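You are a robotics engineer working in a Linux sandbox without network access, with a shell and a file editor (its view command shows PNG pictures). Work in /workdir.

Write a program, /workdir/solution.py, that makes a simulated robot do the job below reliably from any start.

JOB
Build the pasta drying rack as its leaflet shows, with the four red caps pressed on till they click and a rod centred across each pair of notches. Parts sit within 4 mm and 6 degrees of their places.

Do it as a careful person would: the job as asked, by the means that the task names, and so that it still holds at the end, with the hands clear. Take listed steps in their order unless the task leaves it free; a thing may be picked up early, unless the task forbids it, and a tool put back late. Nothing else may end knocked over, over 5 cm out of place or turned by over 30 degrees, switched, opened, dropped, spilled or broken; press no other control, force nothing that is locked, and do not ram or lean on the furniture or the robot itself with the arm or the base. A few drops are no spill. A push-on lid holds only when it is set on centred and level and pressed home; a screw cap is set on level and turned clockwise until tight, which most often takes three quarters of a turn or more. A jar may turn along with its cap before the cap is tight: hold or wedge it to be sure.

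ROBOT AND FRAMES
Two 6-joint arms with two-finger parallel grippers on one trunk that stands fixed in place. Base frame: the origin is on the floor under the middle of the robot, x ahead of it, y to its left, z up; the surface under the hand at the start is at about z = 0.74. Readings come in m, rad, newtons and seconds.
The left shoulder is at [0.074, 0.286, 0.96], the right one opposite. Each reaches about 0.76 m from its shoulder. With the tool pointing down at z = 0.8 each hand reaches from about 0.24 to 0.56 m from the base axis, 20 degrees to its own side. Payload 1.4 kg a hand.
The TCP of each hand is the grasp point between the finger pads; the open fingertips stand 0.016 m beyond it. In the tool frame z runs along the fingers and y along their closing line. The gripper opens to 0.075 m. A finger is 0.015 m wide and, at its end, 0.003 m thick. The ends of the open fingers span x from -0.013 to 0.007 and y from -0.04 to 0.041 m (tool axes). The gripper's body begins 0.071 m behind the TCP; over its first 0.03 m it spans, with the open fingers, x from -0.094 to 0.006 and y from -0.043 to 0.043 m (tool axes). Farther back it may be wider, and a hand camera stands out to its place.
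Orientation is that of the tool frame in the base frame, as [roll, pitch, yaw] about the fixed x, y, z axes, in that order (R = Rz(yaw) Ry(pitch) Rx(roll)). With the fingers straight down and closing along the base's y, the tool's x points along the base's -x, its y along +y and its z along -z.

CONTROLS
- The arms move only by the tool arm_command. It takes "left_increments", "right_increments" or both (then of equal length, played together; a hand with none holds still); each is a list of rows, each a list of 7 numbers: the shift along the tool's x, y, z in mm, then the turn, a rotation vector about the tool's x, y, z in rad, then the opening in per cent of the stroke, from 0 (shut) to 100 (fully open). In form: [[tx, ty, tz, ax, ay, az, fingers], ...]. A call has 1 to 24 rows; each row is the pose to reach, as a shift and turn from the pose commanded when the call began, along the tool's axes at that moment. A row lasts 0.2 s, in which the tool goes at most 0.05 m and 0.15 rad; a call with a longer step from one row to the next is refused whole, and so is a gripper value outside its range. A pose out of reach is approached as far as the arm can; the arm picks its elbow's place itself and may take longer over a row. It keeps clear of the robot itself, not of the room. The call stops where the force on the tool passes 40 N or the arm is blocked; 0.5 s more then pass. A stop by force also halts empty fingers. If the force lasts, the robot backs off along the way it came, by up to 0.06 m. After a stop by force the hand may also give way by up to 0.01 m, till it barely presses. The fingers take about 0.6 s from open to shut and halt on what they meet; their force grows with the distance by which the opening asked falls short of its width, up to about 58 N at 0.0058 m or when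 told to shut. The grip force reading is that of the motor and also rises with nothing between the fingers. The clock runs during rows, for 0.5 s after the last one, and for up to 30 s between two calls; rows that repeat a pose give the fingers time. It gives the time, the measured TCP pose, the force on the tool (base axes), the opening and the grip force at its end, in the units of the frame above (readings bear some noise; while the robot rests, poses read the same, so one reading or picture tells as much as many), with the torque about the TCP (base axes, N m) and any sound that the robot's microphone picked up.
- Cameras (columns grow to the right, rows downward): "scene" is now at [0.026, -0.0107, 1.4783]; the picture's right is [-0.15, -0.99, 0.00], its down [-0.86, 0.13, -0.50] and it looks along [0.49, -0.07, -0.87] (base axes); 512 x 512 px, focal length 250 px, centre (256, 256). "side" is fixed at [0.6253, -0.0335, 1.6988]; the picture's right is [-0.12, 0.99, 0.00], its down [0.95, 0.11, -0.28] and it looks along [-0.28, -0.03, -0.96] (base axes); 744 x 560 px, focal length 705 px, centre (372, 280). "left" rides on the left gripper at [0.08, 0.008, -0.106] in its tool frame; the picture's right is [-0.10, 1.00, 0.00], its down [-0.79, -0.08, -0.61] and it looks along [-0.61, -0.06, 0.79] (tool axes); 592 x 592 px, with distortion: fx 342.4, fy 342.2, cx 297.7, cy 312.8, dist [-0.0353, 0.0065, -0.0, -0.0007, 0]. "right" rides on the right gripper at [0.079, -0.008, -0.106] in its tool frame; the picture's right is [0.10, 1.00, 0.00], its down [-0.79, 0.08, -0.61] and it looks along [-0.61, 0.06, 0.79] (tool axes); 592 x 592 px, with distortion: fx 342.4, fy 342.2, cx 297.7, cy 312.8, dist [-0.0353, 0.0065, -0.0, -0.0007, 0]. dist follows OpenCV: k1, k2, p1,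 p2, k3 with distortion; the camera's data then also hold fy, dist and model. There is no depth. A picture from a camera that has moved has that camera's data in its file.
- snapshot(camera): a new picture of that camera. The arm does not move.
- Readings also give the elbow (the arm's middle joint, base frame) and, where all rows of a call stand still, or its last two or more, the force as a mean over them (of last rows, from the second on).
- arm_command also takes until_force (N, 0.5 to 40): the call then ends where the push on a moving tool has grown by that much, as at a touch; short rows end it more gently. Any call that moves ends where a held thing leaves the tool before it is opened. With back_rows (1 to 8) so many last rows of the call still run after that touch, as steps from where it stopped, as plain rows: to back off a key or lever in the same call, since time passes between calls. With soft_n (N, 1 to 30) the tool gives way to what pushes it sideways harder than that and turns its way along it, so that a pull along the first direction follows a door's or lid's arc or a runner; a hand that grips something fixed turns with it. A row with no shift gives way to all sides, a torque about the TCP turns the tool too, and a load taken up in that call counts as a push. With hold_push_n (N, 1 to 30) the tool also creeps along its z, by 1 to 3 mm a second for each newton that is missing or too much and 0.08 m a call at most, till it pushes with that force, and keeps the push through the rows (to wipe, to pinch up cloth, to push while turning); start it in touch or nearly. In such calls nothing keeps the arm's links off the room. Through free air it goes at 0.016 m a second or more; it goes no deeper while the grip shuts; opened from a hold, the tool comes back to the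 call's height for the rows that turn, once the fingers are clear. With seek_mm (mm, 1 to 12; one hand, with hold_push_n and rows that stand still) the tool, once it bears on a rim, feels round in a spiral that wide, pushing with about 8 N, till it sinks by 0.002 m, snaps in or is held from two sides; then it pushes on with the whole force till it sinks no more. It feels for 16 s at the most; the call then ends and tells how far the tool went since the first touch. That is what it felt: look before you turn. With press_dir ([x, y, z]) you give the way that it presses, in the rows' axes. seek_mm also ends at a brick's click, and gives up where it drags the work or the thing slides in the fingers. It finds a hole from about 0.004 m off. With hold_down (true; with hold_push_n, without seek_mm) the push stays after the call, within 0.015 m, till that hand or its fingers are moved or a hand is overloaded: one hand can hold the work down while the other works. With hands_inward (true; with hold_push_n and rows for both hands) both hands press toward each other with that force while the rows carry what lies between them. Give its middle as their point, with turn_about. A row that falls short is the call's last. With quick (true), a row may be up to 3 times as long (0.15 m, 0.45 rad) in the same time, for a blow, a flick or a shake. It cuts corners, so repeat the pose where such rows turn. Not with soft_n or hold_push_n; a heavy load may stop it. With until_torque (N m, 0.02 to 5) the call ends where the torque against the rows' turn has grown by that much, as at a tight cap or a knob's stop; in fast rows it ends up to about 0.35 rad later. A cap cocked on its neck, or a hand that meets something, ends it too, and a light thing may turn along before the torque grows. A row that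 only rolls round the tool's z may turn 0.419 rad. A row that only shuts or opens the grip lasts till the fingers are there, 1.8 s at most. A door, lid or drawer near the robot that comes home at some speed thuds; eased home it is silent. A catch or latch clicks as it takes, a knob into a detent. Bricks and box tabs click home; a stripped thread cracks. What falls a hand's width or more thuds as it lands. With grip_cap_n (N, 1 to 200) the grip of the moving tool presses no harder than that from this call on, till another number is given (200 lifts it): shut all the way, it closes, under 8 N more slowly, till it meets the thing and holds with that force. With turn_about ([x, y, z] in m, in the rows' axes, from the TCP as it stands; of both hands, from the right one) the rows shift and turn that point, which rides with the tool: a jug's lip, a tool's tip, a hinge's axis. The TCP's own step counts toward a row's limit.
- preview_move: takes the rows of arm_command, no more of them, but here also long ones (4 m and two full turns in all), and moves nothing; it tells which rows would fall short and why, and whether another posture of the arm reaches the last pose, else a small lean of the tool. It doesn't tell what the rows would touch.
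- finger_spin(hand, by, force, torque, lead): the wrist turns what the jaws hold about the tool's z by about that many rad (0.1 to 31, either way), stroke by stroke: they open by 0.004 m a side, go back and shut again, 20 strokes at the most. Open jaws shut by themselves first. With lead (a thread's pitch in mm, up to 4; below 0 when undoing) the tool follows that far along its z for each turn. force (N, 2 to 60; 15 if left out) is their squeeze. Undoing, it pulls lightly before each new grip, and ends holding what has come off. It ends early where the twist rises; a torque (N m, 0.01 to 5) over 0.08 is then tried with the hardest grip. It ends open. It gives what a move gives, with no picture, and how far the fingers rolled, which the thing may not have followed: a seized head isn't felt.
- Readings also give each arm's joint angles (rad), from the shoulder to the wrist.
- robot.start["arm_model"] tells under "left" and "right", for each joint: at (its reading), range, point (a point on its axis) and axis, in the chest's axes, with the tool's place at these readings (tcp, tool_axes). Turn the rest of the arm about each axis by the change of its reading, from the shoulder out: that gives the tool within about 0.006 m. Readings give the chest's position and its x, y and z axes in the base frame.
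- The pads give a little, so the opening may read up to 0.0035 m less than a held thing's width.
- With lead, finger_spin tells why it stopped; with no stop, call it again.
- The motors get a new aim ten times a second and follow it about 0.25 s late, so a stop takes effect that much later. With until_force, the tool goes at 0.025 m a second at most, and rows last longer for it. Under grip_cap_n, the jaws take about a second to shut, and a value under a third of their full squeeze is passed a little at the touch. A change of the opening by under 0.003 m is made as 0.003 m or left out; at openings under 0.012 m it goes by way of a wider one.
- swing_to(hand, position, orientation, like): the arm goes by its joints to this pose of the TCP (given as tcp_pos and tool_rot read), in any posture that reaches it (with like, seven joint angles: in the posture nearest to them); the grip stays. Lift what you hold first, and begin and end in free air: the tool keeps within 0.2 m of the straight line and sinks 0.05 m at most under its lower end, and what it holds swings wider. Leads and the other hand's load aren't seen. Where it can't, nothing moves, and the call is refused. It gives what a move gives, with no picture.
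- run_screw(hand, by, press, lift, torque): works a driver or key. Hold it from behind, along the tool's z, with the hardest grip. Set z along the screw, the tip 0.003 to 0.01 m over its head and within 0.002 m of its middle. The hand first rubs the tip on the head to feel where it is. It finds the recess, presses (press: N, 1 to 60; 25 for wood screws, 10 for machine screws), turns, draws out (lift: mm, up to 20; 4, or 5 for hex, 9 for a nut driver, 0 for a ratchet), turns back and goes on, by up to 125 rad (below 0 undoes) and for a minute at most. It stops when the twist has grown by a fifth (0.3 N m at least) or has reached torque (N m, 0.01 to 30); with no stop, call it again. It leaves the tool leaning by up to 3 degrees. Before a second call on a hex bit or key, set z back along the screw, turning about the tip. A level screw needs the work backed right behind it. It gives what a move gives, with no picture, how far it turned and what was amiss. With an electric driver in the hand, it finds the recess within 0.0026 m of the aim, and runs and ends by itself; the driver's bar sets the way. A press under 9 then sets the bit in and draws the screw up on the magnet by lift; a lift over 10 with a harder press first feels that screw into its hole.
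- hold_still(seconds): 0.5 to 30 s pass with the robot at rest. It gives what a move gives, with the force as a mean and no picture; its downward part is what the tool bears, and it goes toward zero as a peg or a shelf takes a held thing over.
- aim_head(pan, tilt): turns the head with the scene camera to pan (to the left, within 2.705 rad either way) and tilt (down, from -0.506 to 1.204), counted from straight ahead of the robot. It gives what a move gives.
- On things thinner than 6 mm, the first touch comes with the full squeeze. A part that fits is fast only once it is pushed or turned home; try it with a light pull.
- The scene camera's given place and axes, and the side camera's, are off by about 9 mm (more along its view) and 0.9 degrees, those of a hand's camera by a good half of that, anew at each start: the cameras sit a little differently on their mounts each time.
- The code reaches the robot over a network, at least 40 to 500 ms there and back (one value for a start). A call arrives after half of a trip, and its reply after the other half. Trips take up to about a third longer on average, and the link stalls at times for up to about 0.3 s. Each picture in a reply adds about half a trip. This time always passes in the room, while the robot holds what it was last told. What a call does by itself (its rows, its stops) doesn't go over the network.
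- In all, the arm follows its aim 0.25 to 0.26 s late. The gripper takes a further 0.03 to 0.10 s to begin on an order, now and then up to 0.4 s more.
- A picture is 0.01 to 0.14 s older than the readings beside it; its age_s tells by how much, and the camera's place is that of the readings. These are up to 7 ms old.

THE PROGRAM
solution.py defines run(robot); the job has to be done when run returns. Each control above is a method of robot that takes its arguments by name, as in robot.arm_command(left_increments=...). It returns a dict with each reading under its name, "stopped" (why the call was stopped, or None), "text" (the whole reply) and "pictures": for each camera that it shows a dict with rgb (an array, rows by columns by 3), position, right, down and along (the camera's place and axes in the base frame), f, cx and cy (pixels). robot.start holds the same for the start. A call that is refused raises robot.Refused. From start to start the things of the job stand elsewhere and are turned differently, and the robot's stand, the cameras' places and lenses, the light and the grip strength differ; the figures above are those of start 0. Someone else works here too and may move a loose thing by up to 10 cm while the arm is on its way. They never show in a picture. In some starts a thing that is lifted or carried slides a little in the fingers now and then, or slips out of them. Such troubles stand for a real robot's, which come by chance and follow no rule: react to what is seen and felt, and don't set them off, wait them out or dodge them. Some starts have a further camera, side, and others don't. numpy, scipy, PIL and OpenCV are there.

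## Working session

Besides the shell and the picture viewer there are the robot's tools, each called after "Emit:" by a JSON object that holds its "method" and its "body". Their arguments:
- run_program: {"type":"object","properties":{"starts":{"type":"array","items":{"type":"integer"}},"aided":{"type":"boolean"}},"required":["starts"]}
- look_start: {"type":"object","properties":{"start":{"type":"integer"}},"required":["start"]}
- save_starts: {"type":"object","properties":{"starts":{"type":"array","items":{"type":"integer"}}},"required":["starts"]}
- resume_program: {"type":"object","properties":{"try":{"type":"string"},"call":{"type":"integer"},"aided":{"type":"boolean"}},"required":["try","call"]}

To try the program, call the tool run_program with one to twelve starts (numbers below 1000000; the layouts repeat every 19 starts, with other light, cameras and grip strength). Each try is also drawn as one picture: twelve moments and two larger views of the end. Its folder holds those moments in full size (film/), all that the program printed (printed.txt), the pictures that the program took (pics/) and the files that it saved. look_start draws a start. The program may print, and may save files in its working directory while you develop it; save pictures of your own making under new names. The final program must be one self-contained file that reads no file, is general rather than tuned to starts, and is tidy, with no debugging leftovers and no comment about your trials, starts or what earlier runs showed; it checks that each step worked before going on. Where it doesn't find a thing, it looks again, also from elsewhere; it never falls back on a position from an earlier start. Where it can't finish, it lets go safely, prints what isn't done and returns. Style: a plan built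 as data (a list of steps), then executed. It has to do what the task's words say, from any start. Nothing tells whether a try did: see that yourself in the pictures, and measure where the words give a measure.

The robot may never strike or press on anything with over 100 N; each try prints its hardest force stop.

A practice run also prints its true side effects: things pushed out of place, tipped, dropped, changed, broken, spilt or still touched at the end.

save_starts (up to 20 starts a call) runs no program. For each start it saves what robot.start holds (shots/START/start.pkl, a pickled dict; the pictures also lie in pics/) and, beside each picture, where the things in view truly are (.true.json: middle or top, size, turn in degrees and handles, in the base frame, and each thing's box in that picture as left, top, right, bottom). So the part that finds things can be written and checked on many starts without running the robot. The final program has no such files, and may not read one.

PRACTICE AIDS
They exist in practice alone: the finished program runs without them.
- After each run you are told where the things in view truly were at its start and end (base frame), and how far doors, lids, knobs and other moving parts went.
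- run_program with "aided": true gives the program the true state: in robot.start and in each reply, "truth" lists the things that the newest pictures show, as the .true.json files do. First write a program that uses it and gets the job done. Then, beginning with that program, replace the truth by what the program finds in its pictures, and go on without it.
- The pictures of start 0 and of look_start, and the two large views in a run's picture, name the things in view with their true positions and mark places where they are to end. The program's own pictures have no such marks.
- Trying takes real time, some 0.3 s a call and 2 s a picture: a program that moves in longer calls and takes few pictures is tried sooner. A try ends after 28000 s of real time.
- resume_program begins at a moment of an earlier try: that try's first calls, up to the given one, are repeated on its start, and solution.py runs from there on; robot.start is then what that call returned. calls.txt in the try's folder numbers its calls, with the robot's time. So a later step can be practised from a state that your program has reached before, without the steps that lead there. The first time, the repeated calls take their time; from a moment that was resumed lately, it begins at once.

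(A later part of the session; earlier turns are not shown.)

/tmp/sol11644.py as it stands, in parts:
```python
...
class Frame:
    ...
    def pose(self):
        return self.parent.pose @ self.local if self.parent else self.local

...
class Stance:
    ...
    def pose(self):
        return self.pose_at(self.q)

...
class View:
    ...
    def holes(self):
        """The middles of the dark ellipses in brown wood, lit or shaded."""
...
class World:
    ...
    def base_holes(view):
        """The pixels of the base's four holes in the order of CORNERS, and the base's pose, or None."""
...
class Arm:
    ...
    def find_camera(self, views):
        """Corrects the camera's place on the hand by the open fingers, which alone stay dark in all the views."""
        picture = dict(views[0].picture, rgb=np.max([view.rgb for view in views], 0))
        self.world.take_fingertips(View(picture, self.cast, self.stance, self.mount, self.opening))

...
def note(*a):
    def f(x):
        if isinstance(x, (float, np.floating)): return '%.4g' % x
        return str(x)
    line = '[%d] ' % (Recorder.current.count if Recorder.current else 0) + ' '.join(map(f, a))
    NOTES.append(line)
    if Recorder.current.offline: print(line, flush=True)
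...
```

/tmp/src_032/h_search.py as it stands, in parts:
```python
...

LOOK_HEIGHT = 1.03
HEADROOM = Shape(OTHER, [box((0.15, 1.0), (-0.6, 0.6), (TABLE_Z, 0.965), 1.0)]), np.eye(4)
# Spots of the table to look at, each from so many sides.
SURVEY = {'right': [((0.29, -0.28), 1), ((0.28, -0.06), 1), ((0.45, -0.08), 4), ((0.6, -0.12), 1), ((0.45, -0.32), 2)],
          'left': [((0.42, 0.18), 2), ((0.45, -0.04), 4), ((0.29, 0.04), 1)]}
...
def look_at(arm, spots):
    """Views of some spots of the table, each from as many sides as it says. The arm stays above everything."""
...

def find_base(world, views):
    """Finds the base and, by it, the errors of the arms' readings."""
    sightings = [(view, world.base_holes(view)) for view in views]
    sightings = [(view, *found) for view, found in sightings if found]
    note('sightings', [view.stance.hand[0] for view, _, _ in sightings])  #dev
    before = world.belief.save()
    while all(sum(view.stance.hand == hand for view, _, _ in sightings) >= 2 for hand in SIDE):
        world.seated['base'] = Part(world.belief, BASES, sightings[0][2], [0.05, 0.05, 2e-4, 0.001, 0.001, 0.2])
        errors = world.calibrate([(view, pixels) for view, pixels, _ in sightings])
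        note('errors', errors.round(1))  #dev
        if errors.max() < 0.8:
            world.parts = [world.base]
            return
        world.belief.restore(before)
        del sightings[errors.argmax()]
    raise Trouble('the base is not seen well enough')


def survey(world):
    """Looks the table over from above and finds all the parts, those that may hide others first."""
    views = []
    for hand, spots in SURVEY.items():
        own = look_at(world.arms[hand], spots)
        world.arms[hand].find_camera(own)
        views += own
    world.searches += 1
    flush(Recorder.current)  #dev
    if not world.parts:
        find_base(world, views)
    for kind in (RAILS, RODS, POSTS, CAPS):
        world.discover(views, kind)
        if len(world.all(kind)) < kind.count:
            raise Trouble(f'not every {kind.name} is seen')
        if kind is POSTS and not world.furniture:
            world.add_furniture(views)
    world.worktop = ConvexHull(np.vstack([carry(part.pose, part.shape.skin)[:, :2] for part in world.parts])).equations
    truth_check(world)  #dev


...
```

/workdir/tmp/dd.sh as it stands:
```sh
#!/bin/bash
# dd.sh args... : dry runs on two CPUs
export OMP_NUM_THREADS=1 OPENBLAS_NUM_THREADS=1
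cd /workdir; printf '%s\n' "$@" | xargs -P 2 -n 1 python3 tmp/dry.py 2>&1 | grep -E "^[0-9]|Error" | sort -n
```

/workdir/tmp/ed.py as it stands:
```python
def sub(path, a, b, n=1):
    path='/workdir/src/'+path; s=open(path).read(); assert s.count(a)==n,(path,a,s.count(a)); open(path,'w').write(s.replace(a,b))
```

```bash
cd /workdir; cat src/f_arm.py; cat src/c_belief.py
```

```text
# ---------------------------------------------------------------- moving an arm

STIFFNESS = np.array([80.0, 80.0, 80.0, 10.0, 10.0, 10.0])
FRICTION_LAGS = np.array([[-0.004, -0.011, -0.013, -0.012, -0.008, -0.007], [0.004, 0.011, 0.009, 0.012, 0.008, 0.007]])
JOINTS = np.arange(6)
JOINT_LEVERS = np.array([0.45, 0.45, 0.35, 0.3, 0.25, 0.12])
TRAVEL_GAP, SNAG_RADIUS, FREE_LEAD = 0.022, 0.015, 0.028


def joint_distance(a, b):
    return np.linalg.norm((a - b) * JOINT_LEVERS, axis=-1)


class Arm:
    """An arm with its camera. Its aim is the joint vector last commanded, which the soft joints trail. Its snags are
    joint vectors at which it has met something, to be kept away from for the rest of a step."""

    def __init__(self, robot, world, hand):
        self.robot, self.world, self.hand = robot, world, hand
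        self.aim = self.read_joints(robot.start)
        self.stance = Stance(world.belief, hand, self.aim)
        self.to_camera = inverse(links(hand, self.aim)[-1]) @ camera_pose(robot.start['pictures'][hand])
        self.mount = Frame(world.belief, None, self.to_camera, [0.004, 0.004, 0.008, 0.008, 0.008, 0.008])
        self.lags, self.snags = FRICTION_LAGS.copy(), []
        self.opening = self.grip = STROKE
        self.load = self.cast = None
        self.clicked = self.resting = False

    @property
    def q(self):
        return self.stance.q

    @property
    def pose(self):
        return self.stance.pose

    @property
    def emptied(self):
        """Whether the load has slipped out of the fingers."""
        return self.load is not None and self.opening < ROD_RADIUS

    def linearised(self):
        return self.stance.linearised()

    def read_joints(self, reply):
        """The joint angles that agree best with both their own readings and the tool's."""
        q = np.delete(reply[f'{self.hand}_joint angles'], 2)
        frames, weights = links(self.hand, q), np.repeat([4.0, 1.3], 3)
        to_tool = inverse(frames[-1])
        miss = untwist(to_tool @ from_reading(reply[f'{self.hand}_tcp_pos'], reply[f'{self.hand}_tool_rot'])) * weights
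        slope = adjoint(to_tool) @ joint_motions(self.hand, frames) * weights[:, None]
        return q + np.linalg.solve(slope.T @ slope + np.eye(6), slope.T @ miss)

    def take_reading(self, reply):
        self.stance.move_to(self.read_joints(reply))
        self.opening, self.resting = reply[f'{self.hand}_opening'], False
        self.clicked |= 'snap' in reply['text'] or 'click' in reply['text']

    def picture(self, keep=False):
        """A new view. One to keep has a stance of its own, so that it stays true when the arm moves on."""
        picture = self.robot.snapshot(camera=self.hand)['pictures'][self.hand]
        self.cast = self.cast or colour_cast(picture['rgb'])
        stance = Stance(self.world.belief, self.hand, self.q, self.stance.errors) if keep else self.stance
        return View(picture, self.cast, stance, self.mount, self.opening)

    def find_camera(self, views):
        """Corrects the camera's place on the hand by the open fingers, which alone stay dark in all the views."""
        picture = dict(views[0].picture, rgb=np.max([view.rgb for view in views], 0))
        self.world.take_fingertips(View(picture, self.cast, self.stance, self.mount, self.opening))

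    # ------------------------------------------------------------ commands

    def swing(self, q):
        """Goes to joint angles whatever was commanded before."""
        pose = links(self.hand, q)[-1]
        self.take_reading(self.robot.swing_to(hand=self.hand, position=pose[:3, 3].tolist(),
                                              orientation=[float(a) for a in to_angles(pose)]))
        self.aim = q

    def command(self, aims):
        """Plays joint aims, a row each, with more rows between those too far apart for one."""
        rows, last = [], self.aim
        for aim in aims:
            aim = np.clip(aim, *(JOINT_RANGE + [0.01, -0.01]).T)
            aim[2] = max(aim[2], 0.4)
            step = untwist(inverse(links(self.hand, last)[-1]) @ links(self.hand, aim)[-1])
            count = int(max(np.linalg.norm(step[:3]) / 0.04, np.linalg.norm(step[3:]) / 0.12)) + 1
            rows += list(np.linspace(last, aim, count + 1)[1:])
            last = aim
        for first in range(0, len(rows), 24):
            batch, start = rows[first:first + 24], inverse(links(self.hand, self.aim)[-1])
            steps = [untwist(start @ links(self.hand, q)[-1]) * np.repeat([1000, 1], 3) for q in batch]
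            reply = self.robot.arm_command(**{f'{self.hand}_increments': [
                step.tolist() + [100 * self.grip / STROKE] for step in steps]})
            self.take_reading(reply)
            self.aim = batch[-1]
            if reply['stopped'] or 'out of reach' in reply['text']:
                note(reply['text'].splitlines()[-2:], reply['text'].splitlines()[0])  #dev
                self.swing(self.q)
                self.snags += [] if self.emptied else [self.q]
                raise Trouble(f'the {self.hand} arm was stopped: {reply["stopped"] or "out of reach"}')

    def check_free(self):
        """Makes sure that the tool trails its aim by no more than it does in free air."""
        if np.linalg.norm((links(self.hand, self.aim)[-1] - links(self.hand, self.q)[-1])[:3, 3]) > FREE_LEAD:
            self.relax()
            self.snags.append(self.q)
            raise Trouble(f'something is in the way of the {self.hand} hand')

    def set_grip(self, width):
        self.grip = min(width, STROKE)
        self.command([self.aim] * 3)

    def follow(self, path, pace):
        """Moves through joint vectors, pace metres a row, leading each joint by what friction holds it back."""
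        aims, last, lead = [], self.q, self.aim - self.q
        for q in path:
            lead = np.where(np.abs(q - last) > 0.003, self.lags[(q > last).astype(int), JOINTS], lead)
            aims += list(np.linspace(last, q, int(joint_distance(q, last) / pace) + 2) + lead)
            last = q
        self.command(aims)

    def steer(self, pose, points, free=True):
        """Takes a short step to a pose, for the sake of some points that ride with the tool. A joint that starts from
        rest within its friction moves less exactly than one that goes on, so as few of them as will do are moved."""
        q, frames = self.q, links(self.hand, self.q)
        effect = [point_motions(self.hand, q, point) * [[1], [1], [0.4]] for point in carry(frames[-1], points)]
        effect = np.vstack([np.vstack(effect) / np.sqrt(len(effect)), 0.06 * joint_motions(self.hand, frames)[3:],
                            0.02 * np.eye(6)])
        wanted, lag = effect @ (self.readings_for(pose) - q), self.aim - q
        back, ahead = self.lags.mean(0) + 0.8 * (self.lags - self.lags.mean(0))
        options = []
        for moved in itertools.product((0, 1), repeat=6):
            step = np.linalg.lstsq(effect * moved, wanted, rcond=None)[0] * moved
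            lead = np.where(step > 0, np.maximum(lag, ahead), np.where(step < 0, np.minimum(lag, back), lag))
            doubt = (0.0003 * np.array(moved) + np.minimum(0.15 * np.abs(lead - lag), 0.0012)) * effect
            options.append((np.sum((effect @ step - wanted) ** 2) + np.sum(doubt ** 2), step, lead))
        _, step, lead = min(options, key=lambda option: option[0])
        self.command(np.linspace(q, q + step, int(np.linalg.norm(wanted) / 0.002) + 2)[1:] + lead)
        note('   steer', mm(step), 'lead', mm(lead), 'got', mm(self.q - q)) if VERBOSE else 0  #dev
        if free:
            slid = np.nonzero((self.q - q) * np.sign(step) > 0.002)[0]
            way = (step[slid] > 0).astype(int)
            self.lags[way, slid] += 0.5 * np.clip((self.aim - self.q)[slid] - self.lags[way, slid], -0.006, 0.006)

    def readings_for(self, pose):
        q = self.stance.readings_for(pose)
        if joint_room(q) < -0.02:
            raise Trouble(f'the {self.hand} arm does not reach there')
        return q

    def line_to(self, pose):
        """Joint vectors along the straight way to a pose."""
        start = self.pose
        step = untwist(inverse(start) @ pose)
        count = int(np.linalg.norm(step[:3]) / 0.02) + 1
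        return [self.readings_for(start @ twist(step * k / count)) for k in range(1, count + 1)]

    def glide(self, pose, pace=0.012):
        self.follow(self.line_to(pose), pace)

    def rise(self, height):
        """Goes straight up, as far as the arm reaches."""
        way = [self.stance.readings_for(shift(z=z) @ self.pose) for z in np.linspace(0, height, 6)[1:]]
        self.follow(list(itertools.takewhile(lambda q: joint_room(q) > -0.02, way)), 0.012)

    def yield_to(self, force, point):
        """How far the aim must lie beyond the joints for the tool to press down on a point with this force."""
        read = carry(links(self.hand, self.q)[-1] @ inverse(self.pose), point)
        down = links(self.hand, self.q)[-1][:3, :3] @ self.pose[:3, :3].T @ -UP
        return point_motions(self.hand, self.q, read).T @ down * force / STIFFNESS

    def relax(self):
        """Takes all push off, without moving."""
        self.command(np.linspace(self.aim, self.q, int(joint_distance(self.aim, self.q) / 0.015) + 3)[1:])

    # ------------------------------------------------------------ keeping clear

    def obstacles(self):
        pieces = self.world.pieces([self.load]) + self.world.headroom
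        for other in self.world.arms.values():
            if other is not self and other.resting:
                pieces += arm_pieces(other.hand, other.q, other.opening)
        return Scene(pieces)

    def gaps(self, scene, q, opening, extra):
        """How clear of a scene the fingers are at these readings, with extra points in the tool's axes, and how clear
        the rest of the arm is. The robot keeps off its trunk by its readings, so it also counts where they put it."""
        tool, true = self.stance.pose_at(q), self.stance.true_joints(q)
        pieces = arm_pieces(self.hand, true, opening, tool)
        skins = [carry(tool, extra)] + [carry(pose, shape.skin) for shape, pose in pieces]
        own = [(UPPER_LINK, links(self.hand, true)[1]), (TRUNK, tool @ inverse(links(self.hand, q)[-1]))]
        gap = min([0.03] + [0.2 * (joint_distance(q, snag) - SNAG_RADIUS) for snag in self.snags])
        gap = scene.gap(np.vstack(skins[3:]), Scene(own).gap(np.vstack(skins[:-2]), gap))
        return np.array([scene.gap(np.vstack(skins[:3])), Scene(pieces[2:]).gap(scene.slender, gap)])

    def gap(self, *arguments):
        return self.gaps(*arguments).min()

    def swings(self):
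        """The poses, in the tool's axes, that a load held off its middle would pass if it swung down on the pads."""
        lever = self.load.local[:3] @ np.r_[self.load.shape.middle, 1] - PADS if self.load else np.zeros(3)
        down = -UP @ self.pose[:3, :3]
        across, along = np.cross(lever, down)[1], lever @ down
        angles = np.arange(0.12, np.arctan2(abs(across), along), 0.12) if abs(across) > 0.012 else []
        return [turn_about(PADS, 1, np.sign(across) * angle) @ self.load.local for angle in angles]

    def harmless_swings(self, *postures):
        """The load's skin at each of its swings, as far as these stay clear of the rack in some postures."""
        rack, tools = self.world.rack(), [self.stance.pose_at(q) for q in postures]
        skins = (carry(swing, self.load.shape.skin[::2]) for swing in self.swings()[:9])
        return list(itertools.takewhile(lambda skin: all(rack.gap(carry(tool, skin)) > 0.01 for tool in tools), skins))

    def find_path(self, goal):
        """Joint vectors that lead clear of everything to the goal, from a road map that is checked as it is needed."""
        scene, load = self.obstacles(), carry(self.load.local, self.load.shape.skin) if self.load else np.zeros((0, 3))
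        opening, random = max(self.opening, self.grip), np.random.default_rng(0)
        ends = np.array([self.q, goal])
        end_gaps = np.array([self.gap(scene, q, opening, load) for q in ends])
        rack, swung = self.world.rack(), np.array(self.harmless_swings(*ends)).reshape(-1, 3)

        def clear(q, margin):
            needed = min(margin, *(end_gaps - 0.002 + 0.12 * joint_distance(q, ends)))
            if len(swung) and margin > TRAVEL_GAP / 2 and rack.gap(carry(self.stance.pose_at(q), swung)) < 0.004:
                return False
            return self.gap(scene, q, opening, load) > needed

        def passable(a, b, margin):
            between = np.linspace(a, b, int(joint_distance(a, b) / 0.015) + 3)[1:-1]
            return all(clear(q, margin) for q in random.permutation(between))

        def stations():
            for end, rise in itertools.product(ends, np.arange(0.04, 0.25, 0.04)):
                yield self.stance.readings_for(shift(z=rise) @ self.stance.pose_at(end))
            for _ in range(2000):
                share, wander = np.clip(random.uniform(-0.3, 1.3), 0, 1), random.uniform(0.1, 1)
                pose = links(self.hand, ends[0] + share * (ends[1] - ends[0]))[-1]
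                pose = shift(*wander * random.normal(0, 0.08, 2), random.uniform(-0.02, 0.2)) @ pose
                yield joints_for(self.hand, pose @ twist(np.r_[0, 0, 0, wander * random.normal(0, 0.2, 3)]))

        for count, margin in ((0, TRAVEL_GAP), (50, TRAVEL_GAP), (100, TRAVEL_GAP * 0.7), (150, TRAVEL_GAP * 0.45)):
            free = (q for q in stations() if joint_room(q) > 0.04 and clear(q, margin))
            nodes, checked = np.array([*ends, *itertools.islice(free, count)]), set()
            costs = joint_distance(nodes[:, None], nodes) ** 1.3 + 0.03
            for _ in range(6 * count + 1):
                before, route = dijkstra(costs, indices=1, return_predecessors=True)[1], [0]
                while before[route[-1]] >= 0:
                    route.append(before[route[-1]])
                if len(route) == 1:
                    break
                for a, b in zip(route, route[1:]):
                    if (a, b) not in checked and not passable(nodes[a], nodes[b], margin):
                        costs[a, b] = costs[b, a] = 0
                        break
                    checked.add((a, b))
                else:
                    return list(nodes[route[1:]])
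        raise Trouble(f'the {self.hand} arm finds no clear way')

    def travel(self, goal):
        """Goes to joint readings through free air, once the other arm is out of the way."""
        for other in self.world.arms.values():
            if other is not self:
                other.rest()
        self.go(goal)

    def go(self, goal):
        for q in self.find_path(goal):
            self.follow([q], 0.025 if self.load else 0.04)
            self.check_free()

    def draw_up(self):
        """Lets the empty fingers go of whatever they may touch, and lifts them as far as there is room."""
        if self.grip < self.opening + 0.004:
            self.set_grip(self.opening + 0.01)
        scene, height, none = self.obstacles(), 0.0, np.zeros((0, 3))
        needed = min(self.gap(scene, self.q, self.opening, none) - 0.002, 0.003)
        while height < 0.08:
            q = self.stance.readings_for(shift(z=height + 0.01) @ self.pose)
            if joint_room(q) < 0 or self.gap(scene, q, self.opening, none) < needed:
                break
            height += 0.01
        self.rise(height)

    def rest(self):
        if not self.resting:
            side = SIDE[self.hand]
            self.go(joints_for(self.hand, hand_pose((0.24, -0.44 * side, 1.04), -0.65 * side, 0.2)))
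            self.resting = True


# ---------------------------------------------------------------- the estimate

def covariance(sigma):
    """From standard deviations, or from a matrix whose columns are the independent errors."""
    return np.diag(np.square(sigma)) if np.ndim(sigma) == 1 else sigma @ sigma.T


class Belief:
    """A Kalman filter over blocks of unknowns."""

    def __init__(self):
        self.mean, self.cov = np.zeros(0), np.zeros((0, 0))

    def save(self):
        return self.mean.copy(), self.cov.copy()

    def restore(self, saved):
        self.mean, self.cov = (array.copy() for array in saved)

    def block(self, sigma):
        """Adds unknowns of mean zero and gives their indices."""
        index = len(self.mean) + np.arange(len(sigma))
        self.mean, self.cov = np.pad(self.mean, (0, len(sigma))), np.pad(self.cov, (0, len(sigma)))
        self.cov[index, index] = np.square(sigma)
        return index

    def remake(self, index, source, sigma):
        """Lets a block's error be a linear function of the present errors (rows of source), plus new noise."""
        cross = source @ self.cov
        self.cov[index, :], self.cov[:, index] = cross, cross.T
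        self.cov[np.ix_(index, index)] = cross @ source.T + covariance(sigma)

    def fade(self, index, keep, sigma):
        """Keeps a share of what is known of a block, and adds new noise."""
        self.mean[index] *= keep
        self.remake(index, np.eye(len(self.mean))[index] * np.reshape(keep, (-1, 1)), sigma)

    def observe(self, misfit, rounds=3):
        """Takes in measurements: misfit() gives their errors in standard deviations, and the errors' derivatives."""
        prior = self.mean.copy()
        for _ in range(rounds):
            error, slope = misfit()
            cross = self.cov @ slope.T
            gain = np.linalg.solve(slope @ cross + np.eye(len(error)), cross.T).T
            self.mean = prior + gain @ (slope @ (self.mean - prior) - error)
        self.cov -= gain @ cross.T
        self.cov = (self.cov + self.cov.T) / 2

    def tie(self, first, point, second, target, sigma):
        """States that a point of one frame lies at a point of another, within sigma along the other's axes."""
        def misfit():
            (a, slope_a), (b, slope_b) = first.linearised(), second.linearised()
            at = carry(a, point)
            slope = b[:3, :3].T @ np.c_[np.eye(3), -skew(at)] @ (slope_a - slope_b)
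            return (carry(inverse(b), at) - target) / sigma, slope / np.reshape(sigma, (3, 1))
        self.observe(misfit, 2)


class Frame:
    """A pose, known more or less well, relative to a parent frame or to the world."""

    def __init__(self, belief, parent, local, sigma):
        self.belief, self.index = belief, belief.block(np.zeros(6))
        self.put(parent, local, sigma)

    def put(self, parent, local, sigma):
        """Starts afresh from this guess."""
        self.parent, self.anchor = parent, local
        self.belief.fade(self.index, 0.0, sigma)

    def loosen(self, sigma, by=0.0):
        self.belief.fade(self.index, 1.0, sigma)
        self.belief.mean[self.index] += by

    def hand_over(self, parent, sigma):
        """Stays where it is, but goes with another parent from now on."""
        pose, slope = self.linearised()
        above, slope_above = parent.linearised() if parent else (np.eye(4), 0.0)
        self.parent, self.anchor = parent, inverse(above) @ pose
        self.belief.mean[self.index] = 0
        self.belief.remake(self.index, adjoint(inverse(pose)) @ (slope - slope_above), sigma)

    @property
    def local(self):
        return self.anchor @ twist(self.belief.mean[self.index])

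    @property
    def pose(self):
        return self.parent.pose @ self.local if self.parent else self.local

    def linearised(self):
        """The pose, and how it moves about the world's origin with each unknown."""
        above, slope = self.parent.linearised() if self.parent else (np.eye(4), np.zeros((6, len(self.belief.mean))))
        pose = above @ self.local
        slope[:, self.index] += adjoint(pose)
        return pose, slope


JOINT_PLAY = np.array([0.0025, 0.0015, 0.0015, 0.0015, 0.0015, 0.0015])
MID_POSTURE = np.array([0.5, 0.4, 1.4, 1.0, 1.57, 0.3])


class Stance:
    """Where a tool truly is at given joint readings. The joints have offsets, scale errors and play."""

    def __init__(self, belief, hand, q, errors=None):
        self.belief, self.hand, self.q = belief, hand, q
        self.errors = errors or (Frame(belief, None, arm_root(hand), [0.004, 0.004, 0.004, 0.015, 0.025, 0.002]),
                                 belief.block(np.full(6, 0.04)), belief.block(np.full(6, 0.015)))
        self.play = belief.block(JOINT_PLAY)

    def move_to(self, q):
        keep = np.exp(-np.abs(q - self.q) / 0.02 - np.abs(q - self.q).max() / 0.3)
        self.belief.fade(self.play, keep, JOINT_PLAY * np.sqrt(1 - keep ** 2))
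        self.q = q

    def true_joints(self, q):
        _, offset, scale = self.errors
        mean = self.belief.mean
        return q + mean[offset] + mean[scale] * (q - MID_POSTURE) + mean[self.play]

    def pose_at(self, q):
        return self.errors[0].pose @ inverse(arm_root(self.hand)) @ links(self.hand, self.true_joints(q))[-1]

    def readings_for(self, pose):
        """The joint readings at which the tool truly has this pose, or None beyond reach."""
        true = joints_for(self.hand, arm_root(self.hand) @ inverse(self.errors[0].pose) @ pose)
        if true is None:
            return None
        return MID_POSTURE + (true - self.true_joints(MID_POSTURE)) / (1 + self.belief.mean[self.errors[2]])

    @property
    def pose(self):
        return self.pose_at(self.q)

    def linearised(self):
        root, offset, scale = self.errors
        pose, slope = root.linearised()
        lean = pose @ inverse(arm_root(self.hand))
        frames = links(self.hand, self.true_joints(self.q))
        motions = adjoint(lean) @ joint_motions(self.hand, frames)
        slope[:, offset] = slope[:, self.play] = motions
        slope[:, scale] = motions * (self.q - MID_POSTURE)
        return lean @ frames[-1], slope
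```

```bash
cd /workdir/tmp; cat > e1.py <<'EOF'
from ed import sub
sub('h_search.py', '''def find_base(world, views):
    """Finds the base and, by it, the errors of the arms' readings."""
    sightings = [(view, world.base_holes(view)) for view in views]
    sightings = [(view, *found) for view, found in sightings if found]
    note(''', '''def sight_base(arm, views, sightings):
    """Adds to the sightings the views that show all the base's holes. If these are few, the arm takes more views."""
    new = views
    for last in (False, False, True):
        found = [(view, arm.world.base_holes(view)) for view in new]
        sightings += [Sighting(view, *holes) for view, holes in found if holes]
        if last or not sightings or sum(sighting.view in views for sighting in sightings) >= 4:
            return
        arm.world.searches += 1
        new = look_at(arm, [(np.median([sighting.pose[:2, 3] for sighting in sightings], 0), 3)])
        views += new


def find_base(world, sightings):
    """Finds the base and, by it, the errors of the arms' readings."""
    note(''')
sub('h_search.py', '''BASES, sightings[0][2], [0.05''', '''BASES, sightings[0].pose, [0.05''')
sub('h_search.py', '''    views = []
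    for hand, spots in SURVEY.items():
        own = look_at(world.arms[hand], spots)
        world.arms[hand].find_camera(own)
        views += own
''', '''    views, sightings = [], []
    for hand, spots in SURVEY.items():
        own = look_at(world.arms[hand], spots)
        world.arms[hand].find_camera(own)
        if not world.parts:
            sight_base(world.arms[hand], own, sightings)
        views += own
''')
sub('h_search.py', '''        find_base(world, views)''', '''        find_base(world, sightings)''')
sub('h_search.py', '''LOOK_HEIGHT = 1.03
''', '''Sighting = namedtuple('Sighting', 'view pixels pose')
LOOK_HEIGHT = 1.03
''')
EOF
python3 e1.py; cd ..; sed -n 40,100p src/h_search.py; cat src/i_handle.py
```

```text
            views.append(arm.picture(keep=True))
    finally:
        world.headroom = []
    return views


def sight_base(arm, views, sightings):
    """Adds to the sightings the views that show all the base's holes. If these are few, the arm takes more views."""
    new = views
    for last in (False, False, True):
        found = [(view, arm.world.base_holes(view)) for view in new]
        sightings += [Sighting(view, *holes) for view, holes in found if holes]
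        if last or not sightings or sum(sighting.view in views for sighting in sightings) >= 4:
            return
        arm.world.searches += 1
        new = look_at(arm, [(np.median([sighting.pose[:2, 3] for sighting in sightings], 0), 3)])
        views += new


def find_base(world, sightings):
    """Finds the base and, by it, the errors of the arms' readings."""
    note('sightings', [view.stance.hand[0] for view, _, _ in sightings])  #dev
    before = world.belief.save()
    while all(sum(view.stance.hand == hand for view, _, _ in sightings) >= 2 for hand in SIDE):
        world.seated['base'] = Part(world.belief, BASES, sightings[0].pose, [0.05, 0.05, 2e-4, 0.001, 0.001, 0.2])
        errors = world.calibrate([(view, pixels) for view, pixels, _ in sightings])
        note('errors', errors.round(1))  #dev
        if errors.max() < 0.8:
            world.parts = [world.base]
            return
        world.belief.restore(before)
        del sightings[errors.argmax()]
    raise Trouble('the base is not seen well enough')


def survey(world):
    """Looks the table over from above and finds all the parts, those that may hide others first."""
    views, sightings = [], []
    for hand, spots in SURVEY.items():
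        own = look_at(world.arms[hand], spots)
        world.arms[hand].find_camera(own)
        if not world.parts:
            sight_base(world.arms[hand], own, sightings)
        views += own
    world.searches += 1
    flush(Recorder.current)  #dev
    if not world.parts:
        find_base(world, sightings)
    for kind in (RAILS, RODS, POSTS, CAPS):
        world.discover(views, kind)
        if len(world.all(kind)) < kind.count:
            raise Trouble(f'not every {kind.name} is seen')
        if kind is POSTS and not world.furniture:
            world.add_furniture(views)
    world.worktop = ConvexHull(np.vstack([carry(part.pose, part.shape.skin)[:, :2] for part in world.parts])).equations
    truth_check(world)  #dev


def search(world, part):
    """Finds a lost part again: round where it last was, else anywhere on the table."""
    spot, views = part.pose[:2, 3], []

# ---------------------------------------------------------------- taking parts and laying them down

# How far things may shift: on the table, in the closing fingers, in the shut fingers, and when they are let go.
NUDGE = np.array([0.004, 0.004, 1e-4, 1e-4, 1e-4, 0.03])
CLOSING = np.array([0.001, 0.002, 0.001, 0.015, 0.015, 0.02])
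SLIDING = np.array([0.003, 0.0002, 0.004, 0.002, 0.06, 0.002])
RELEASE = np.array([0.002, 0.002, 0.002, 0.02, 0.02, 0.02])
PLAY = {'post': [0, 0, 0, 0.008, 0.008, 0], 'rail': [0.001, 0.001, 0, 0.008, 0, 0.008],
        'cap': [0.001, 0.001, 0, 0.008, 0.008, 0], 'rod': [0, 0.001, 0.001, 0.008, 0, 0]}


def about_pads(part, sigma):
    """Shifts and turns of a held part about the finger pads, in the part's own axes."""
    return adjoint(inverse(part.local) @ shift(*PADS)) * sigma


def note_held(arm, part):
    """Takes in that the fingers have shut on a part, and that their flat pads hold its axis midway between them."""
    arm.load, arm.clicked, part.origin = part, False, part.pose
    part.hand_over(arm.stance, np.zeros(6))
    part.loosen(about_pads(part, CLOSING))
    for z in carry(inverse(part.local), PADS)[2] + np.array([-0.05, 0.05]):
        arm.world.belief.tie(part, z * UP, arm.stance, 0, [1, 5e-4, 1])


def tie_down(world, part, seat):
    """Takes in that a part's key points meet the things that bear it in a seat."""
    sigma = np.array([0.003 if part.kind is RODS else 3e-4, 3e-4, 3e-4])
    for name, point in seat.marks:
        mark = carry(world.seated[name].pose, point)
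        key = min(HANDLING[part.kind.name].keys, key=lambda key: np.linalg.norm(carry(part.pose, key) - mark))
        world.belief.tie(part, key, world.seated[name], point, sigma)


def allow_play(world):
    """The rack is loosely jointed, and settles a little differently each time that it is touched."""
    seated = [part for part in world.parts if part.seat]
    for part in seated:
        part.loosen(PLAY[part.kind.name])
    for part in seated:
        tie_down(world, part, part.seat)


def see_rack(world, view, *others):
    """Follows the rack, which may have been nudged, in a view. Tells for each part in sight whether it is there."""
    def nudged():
        world.base.loosen(NUDGE)
        allow_play(world)

    parts = [*world.seated.values(), *others]
    seen = world.track(view, parts, nudged)
    note('  rack', ''.join({None: '.', True: 'o', False: 'X'}[seen.get(p)] for p in parts))  #dev
    return seen


def see_swing(arm, view):
    """Tells whether a view shows the load swung down on the pads, and takes that in."""
    part, world, options = arm.load, arm.world, []
    for local in [part.local] + arm.swings():
        part.put(arm.stance, local, np.zeros(6))
        part.loosen(about_pads(part, SLIDING))
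        options.append((world.agreement([view], part), local))
    note('  swings', [round(float(share), 2) for share, _ in options])  #dev
    share, local = max(options, key=lambda option: option[0])
    part.put(arm.stance, local if share > max(0.7, options[0][0] + 0.1) else options[0][1], np.zeros(6))
    part.loosen(about_pads(part, SLIDING))
    return world.track(view, [part]).get(part)


def see_load(arm, view):
    """Follows the load, which may have slid or swung down in the fingers, in a view."""
    part = arm.load
    if arm.emptied:
        raise Trouble(f'the {part.kind.name} has slipped out')
    down = np.r_[-UP @ part.pose[:3, :3], 0, 0, 0]
    drops = np.arange(0, 0.07 if part.kind is POSTS else 0.01, 0.012)
    before = part.local  #dev
    seen = arm.world.track(view, [part], *(partial(part.loosen, about_pads(part, SLIDING), drop * down)
                                           for drop in drops)).get(part)
    if not seen and arm.swings():
        seen = see_swing(arm, view)
    note('  load', seen, mm(untwist(inverse(shift(*PADS)) @ part.local @ inverse(before) @ shift(*PADS))), 'opening', mm(arm.opening))  #dev
    return seen


def home_in(arm, look, goal, points, tolerance):
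    """Creeps down to the pose goal(), looking after each step, till some points of the tool's frame are over their
    places within the tolerance. That is eased where the arm does not settle so finely."""
    for steps in range(20):
        look()
        miss = carry(arm.pose, points()) - carry(goal(), points())
        height, aside = miss[:, 2].min(), np.linalg.norm(miss[:, :2], axis=1).max()
        note('  miss', mm(miss))  #dev
        if aside < tolerance * max(1, steps / 5) and -0.0035 < height < 0.004:
            return
        arm.check_free()
        arm.steer(shift(z=max(height - 0.005, 0) if height > -0.002 else 0.008) @ goal(), points(), height > 0)
    raise Trouble(f'the {arm.hand} arm does not settle')


def take_hold(arm, part, grip, spin):
    """Grips a part where it is."""
    handling, world = handling_of(part), arm.world

    def grasp(height):
        return shift(z=height) @ part.pose @ turn(2, spin) @ grip

    def look(hidden_will_do=True):
        seen = world.track(arm.picture(), [part], lambda: part.loosen(part.kind.sigma)).get(part)
        if not (seen or seen is None and hidden_will_do):
            world.lose(part)
            raise Trouble(f'the {part.kind.name} is not where it was')

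    arm.grip = handling.opening
    arm.travel(arm.readings_for(grasp(handling.wait)))
    look(False)
    arm.glide(grasp(handling.aim + 0.007))
    home_in(arm, look, lambda: grasp(handling.aim), lambda: [PADS], 0.0015)
    arm.steer(grasp(0.004), [PADS])
    arm.steer(grasp(0), [PADS])
    look()
    note('  at grasp', mm(arm.pose[:3, 3] - grasp(0)[:3, 3]))  #dev
    if np.linalg.norm((arm.pose - grasp(0))[:3, 3]) > 0.008:
        raise Trouble(f'the fingers are not round the {part.kind.name}')
    arm.set_grip(0)
    note('  shut', mm(arm.opening), mm(arm.pose[:3, 3] - grasp(0)[:3, 3]))  #dev
    if abs(arm.opening - handling.width + 0.0015) > 0.002:
        world.lose(part)
        raise Trouble(f'the fingers shut to {arm.opening:.4f} m on the {part.kind.name}')
    note_held(arm, part)


def lift(arm):
    arm.rise(HANDLING[arm.load.kind.name].wait)
    see_load(arm, arm.picture())


def let_go(arm):
    """Opens the fingers and draws them up clear of the part that they held."""
    handling, arm.load = handling_of(arm.load), None
    arm.set_grip(handling.opening)
    arm.rise(handling.wait)


def release_at(arm, spot):
    """Carries the load to a spot and lets it go there."""
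    part, world, handling = arm.load, arm.world, handling_of(arm.load)
    _, spin = best_spin(arm, Scene(world.pieces([part])), spot, inverse(part.local), handling, handling.wait)
    spot, in_hole = spot @ turn(2, spin), part.kind is POSTS and spot[2, 2] > 0.9
    hover = 0.008 + TENON * in_hole

    def goal(height):
        return shift(z=height) @ spot @ inverse(part.local)

    def points():
        return carry(part.local, handling.keys)

    def look():
        view = arm.picture()
        see_rack(world, view)
        see_load(arm, view)

    arm.travel(arm.readings_for(goal(handling.wait)))
    look()
    arm.glide(goal(hover + 0.01))
    home_in(arm, look, lambda: goal(hover), points, 0.001 if in_hole else 0.003)
    arm.steer(goal(-0.002), points(), False)
    part.put(None, spot, part.kind.sigma)
    let_go(arm)


def lay_down(arm, spot):
    """Leaves the load on a spot, and looks whether it has stayed there."""
    part, world = arm.load, arm.world
    release_at(arm, spot)
    if not world.track(arm.picture(), [part]).get(part):
        world.lose(part)
        raise Trouble(f'the {part.kind.name} does not lie where it was put')
    truth_check(world, [part])  #dev


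# ---------------------------------------------------------------- setting parts in their seats

HOVER = 0.005
SEAT_TOLERANCE = {'post': [0.005, 0.005, 0.003], 'rail': [0.005, 0.005, 0.003], 'cap': [0.005, 0.005, 0.0015],
                  'rod': [0.0026, 0.004, 0.003]}
PRESSES = (8, 14, 20, 26, 26)
# Where to try a part on its seat, along the camera's line of sight and across it.
PECKS = 0.002 * np.array([(0, 0)] + sorted(itertools.product((0, -1, 1, -2, 2), (0, 1, -1)),
                                           key=lambda peck: np.hypot(peck[0], 1.2 * peck[1])))


def seat_pose(world, seat, height=0.0):
    """The pose of a part in its seat, or so high above it, by where the things that bear it stand now."""
    keys = np.array(HANDLING[seat.kind.name].keys)
    marks = np.array([carry(world.seated[name].pose, point + height * UP) for name, point in seat.marks])
    pose = world.base.pose @ seat.place
    have, want = pose[:3, :3] @ unit(keys[1] - keys[0]), unit(marks[1] - marks[0])
    pose = twist(np.r_[0, 0, 0, np.cross(have, want)]) @ pose
    return shift(*(marks - carry(pose, keys)).mean(0)) @ pose


def seat_misses(world, part, seat):
    """How far a part's key points are from their places in a seat, whichever way round it lies."""
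    keys = HANDLING[part.kind.name].keys
    have, want = carry(part.pose, keys), carry(seat_pose(world, seat), keys)
    return min(have - want, have[::-1] - want, key=np.linalg.norm)


def has_entered(world, part, seat):
    misses = seat_misses(world, part, seat)
    return -0.01 < misses[:, 2].max() < HANDLING[seat.kind.name].depth - 0.005 and np.abs(misses[:, :2]).max() < 0.01


def sits_right(world, part, seat):
    note('  left', mm(seat_misses(world, part, seat)))  #dev
    return (np.abs(seat_misses(world, part, seat)) < SEAT_TOLERANCE[seat.kind.name]).all()


def note_seated(world, part, seat):
    part.hand_over(world.base, np.zeros(6))
    part.seat, world.seated[seat.name] = seat, part
    tie_down(world, part, seat)
    truth_check(world, [part])  #dev


class Fitting:
    """An arm that sets its load into a seat."""

    def __init__(self, arm, seat):
        self.arm, self.seat, self.part, self.world = arm, seat, arm.load, arm.world
        self.handling, self.aside = handling_of(arm.load), np.eye(4)
        score, self.spin = best_spin(arm, Scene(self.world.pieces([self.part])), seat_pose(self.world, seat),
                                     inverse(self.part.local), self.handling, self.handling.depth + OVER_SEAT)
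        if self.is_in():
            self.spin = heading((inverse(seat_pose(self.world, seat)) @ self.part.pose)[:2, 0])
        elif score == -np.inf:
            lay_down(arm, self.part.origin)
            raise Trouble(f'the {seat.kind.name} does not sit well enough in the fingers')

    def goal(self, height):
        """The tool's pose with the load so high above its seat."""
        return self.aside @ seat_pose(self.world, self.seat, height) @ turn(2, self.spin) @ inverse(self.part.local)

    def ahead(self):
        """The level direction in which the camera looks."""
        return unit(self.goal(0)[:3, :3] @ [-1, 0, 1] * [1, 1, 0])

    def points(self):
        return carry(self.part.local, self.handling.keys)

    def misses(self):
        return seat_misses(self.world, self.part, self.seat)

    def height(self):
        return self.misses()[:, 2].max()

    def is_in(self):
        return has_entered(self.world, self.part, self.seat) or self.part.kind is CAPS and self.arm.clicked

    def look(self):
        view = self.arm.picture()
        seen = see_rack(self.world, view)
        see_load(self.arm, view)
        return seen

    def lower(self, height):
        self.arm.steer(self.goal(height), self.points(), False)

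    def come_over(self):
        """Brings a load that may swing down in the fingers so high over its seat that it would not catch the rack."""
        arm, low = self.arm, self.goal(self.handling.depth + OVER_SEAT)
        poses = [shift(z=rise) @ low @ turn_about(PADS, 1, -tilt)
                 for rise in np.arange(0, 0.13, 0.02) for tilt in np.arange(0, 0.7, 0.15)]
        postures = [q for q in map(arm.stance.readings_for, poses) if joint_room(q) > 0.08]
        if postures:
            arm.travel(max(postures, key=lambda q: len(arm.harmless_swings(q)) - 8 * joint_distance(q, postures[0])))
            note('  over', len(arm.harmless_swings(arm.q)), mm(arm.pose[:3, 3] - low[:3, 3]))  #dev
            see_swing(arm, arm.picture())

    def approach(self):
        """Brings the load over its seat, and makes sure of the rack: from farther back, if it is out of sight."""
        arm = self.arm
        allow_play(self.world)
        if self.part.kind is RODS:
            self.come_over()
        for back in (0.0, 0.07):
            arm.travel(arm.readings_for(shift(*-back * self.ahead()) @ self.goal(self.handling.depth + OVER_SEAT)))
            seen = list(self.look().values())
            if seen:
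                break
        if not seen or np.mean(seen) < 0.5:
            self.world.lose(self.world.base)
            raise Trouble('the rack is not where it was')
        if back:
            arm.travel(arm.readings_for(self.goal(self.handling.depth + OVER_SEAT)))

    def enter(self):
        """Tries the load on its seat, and round about it, till it goes in."""
        depth = self.handling.depth
        for peck in PECKS:
            self.aside = shift(*carry(turn(2, heading(self.ahead())), [*peck, 0]))
            self.arm.glide(self.goal(depth + HOVER + 0.011), 0.008)
            home_in(self.arm, self.look, lambda: self.goal(depth + HOVER), self.points, 0.0009)
            self.lower(max(depth - 0.01, self.handling.floor))
            self.look()
            note('  entered', mm(self.misses()))  #dev
            truth_check(self.world, [self.part])  #dev
            if self.is_in():
                return
            allow_play(self.world)
        self.arm.glide(self.goal(depth + OVER_SEAT), 0.008)
        raise Trouble(f'the {self.seat.kind.name} does not go in')

    def sink(self):
        """Lowers the load by stages till it is home, or with a rod till it is centred just over the notches' floors."""
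        floor = self.handling.floor
        for _ in range(6):
            if self.height() < floor + 0.003 and (self.part.kind is not RODS or abs(self.misses()[0, 0]) < 0.0012):
                return
            self.lower(max(self.height() - 0.012, floor))
            if self.height() < floor + 0.007:
                self.look()
            note('  sunk', mm(self.misses()))  #dev

    def press_on(self):
        """Presses the load straight down with growing force till it clicks."""
        arm = self.arm
        lead = np.clip(arm.aim - arm.q, *arm.lags)
        for force in PRESSES:
            if arm.clicked:
                break
            aim = arm.readings_for(self.goal(max(self.height() - 0.002, -0.001)))
            with suppress(Trouble):
                arm.command([aim + lead + arm.yield_to(force, self.part.pose[:3, 3])])
            note('  pressed', force, mm(arm.pose[:3, 3] - self.goal(0)[:3, 3]), Recorder.current.last[arm.hand + '_force'], [l for l in Recorder.current.last['text'].splitlines() if not l.startswith(('left', 'right', 'clock', 'chest', 'head'))])  #dev

    def finish(self):
        """Brings the entered load home, lets go, and looks whether it has stayed in its seat."""
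        arm, part, world = self.arm, self.part, self.world
        (self.press_on if part.kind is CAPS else self.sink)()
        clicked = part.kind is CAPS and arm.clicked
        if part.kind is not RODS:
            arm.relax()
        part.hand_over(world.base, RELEASE)
        let_go(arm)
        allow_play(world)
        if part.kind is RODS and self.is_in():
            tie_down(world, part, self.seat)
        if not see_rack(world, arm.picture(), part).get(part) and not clicked:
            world.lose(part)
            raise Trouble(f'the {part.kind.name} is not seen in its seat')
        if not sits_right(world, part, self.seat) and not clicked:
            raise Trouble(f'the {part.kind.name} does not sit right')
        note_seated(world, part, self.seat)
```

```bash
cd /workdir; export OMP_NUM_THREADS=1; python3 - <<'EOF'
import sys; sys.path.insert(0,'tmp')
import os; os.chdir('tmp')
from ed import sub
sub('h_search.py', '''    """Adds to the sightings the views that show all the base's holes. If these are few, the arm takes more views."""''', '''    """Adds to the sightings the views that show all the base's holes. While these are few, it adds more views."""''')
EOF
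python3 build.py; timeout 500 bash tmp/dd.sh 16 8 2>&1 | tail -8; python3 build.py; rm -rf /tmp/src_034; cp -r src /tmp/src_034
```

```text
2388 lines
8 9 7 | | | r36 r28 r24 r32 | r36 r20 | r40 r32 r24 r40 | r24e ^9/9+118 r20e ^9/9+118 r20e ^9/9+118 r20e ^9/9+118 r24e ^9/9+118 r28e ^9/9+118 | 39s
16 9 7 | >r24@298 | | r32 r20 r20 r24 | r28 >r-4@328 r16 | r36 r24 r20 r-12 | r12 ^9/9+79 r16 ^9/9+79 r12 ^9/9+79 r16 ^9/9+79 r20 ^9/9+79 r16 ^9/9+98 | 80s
2388 lines
```

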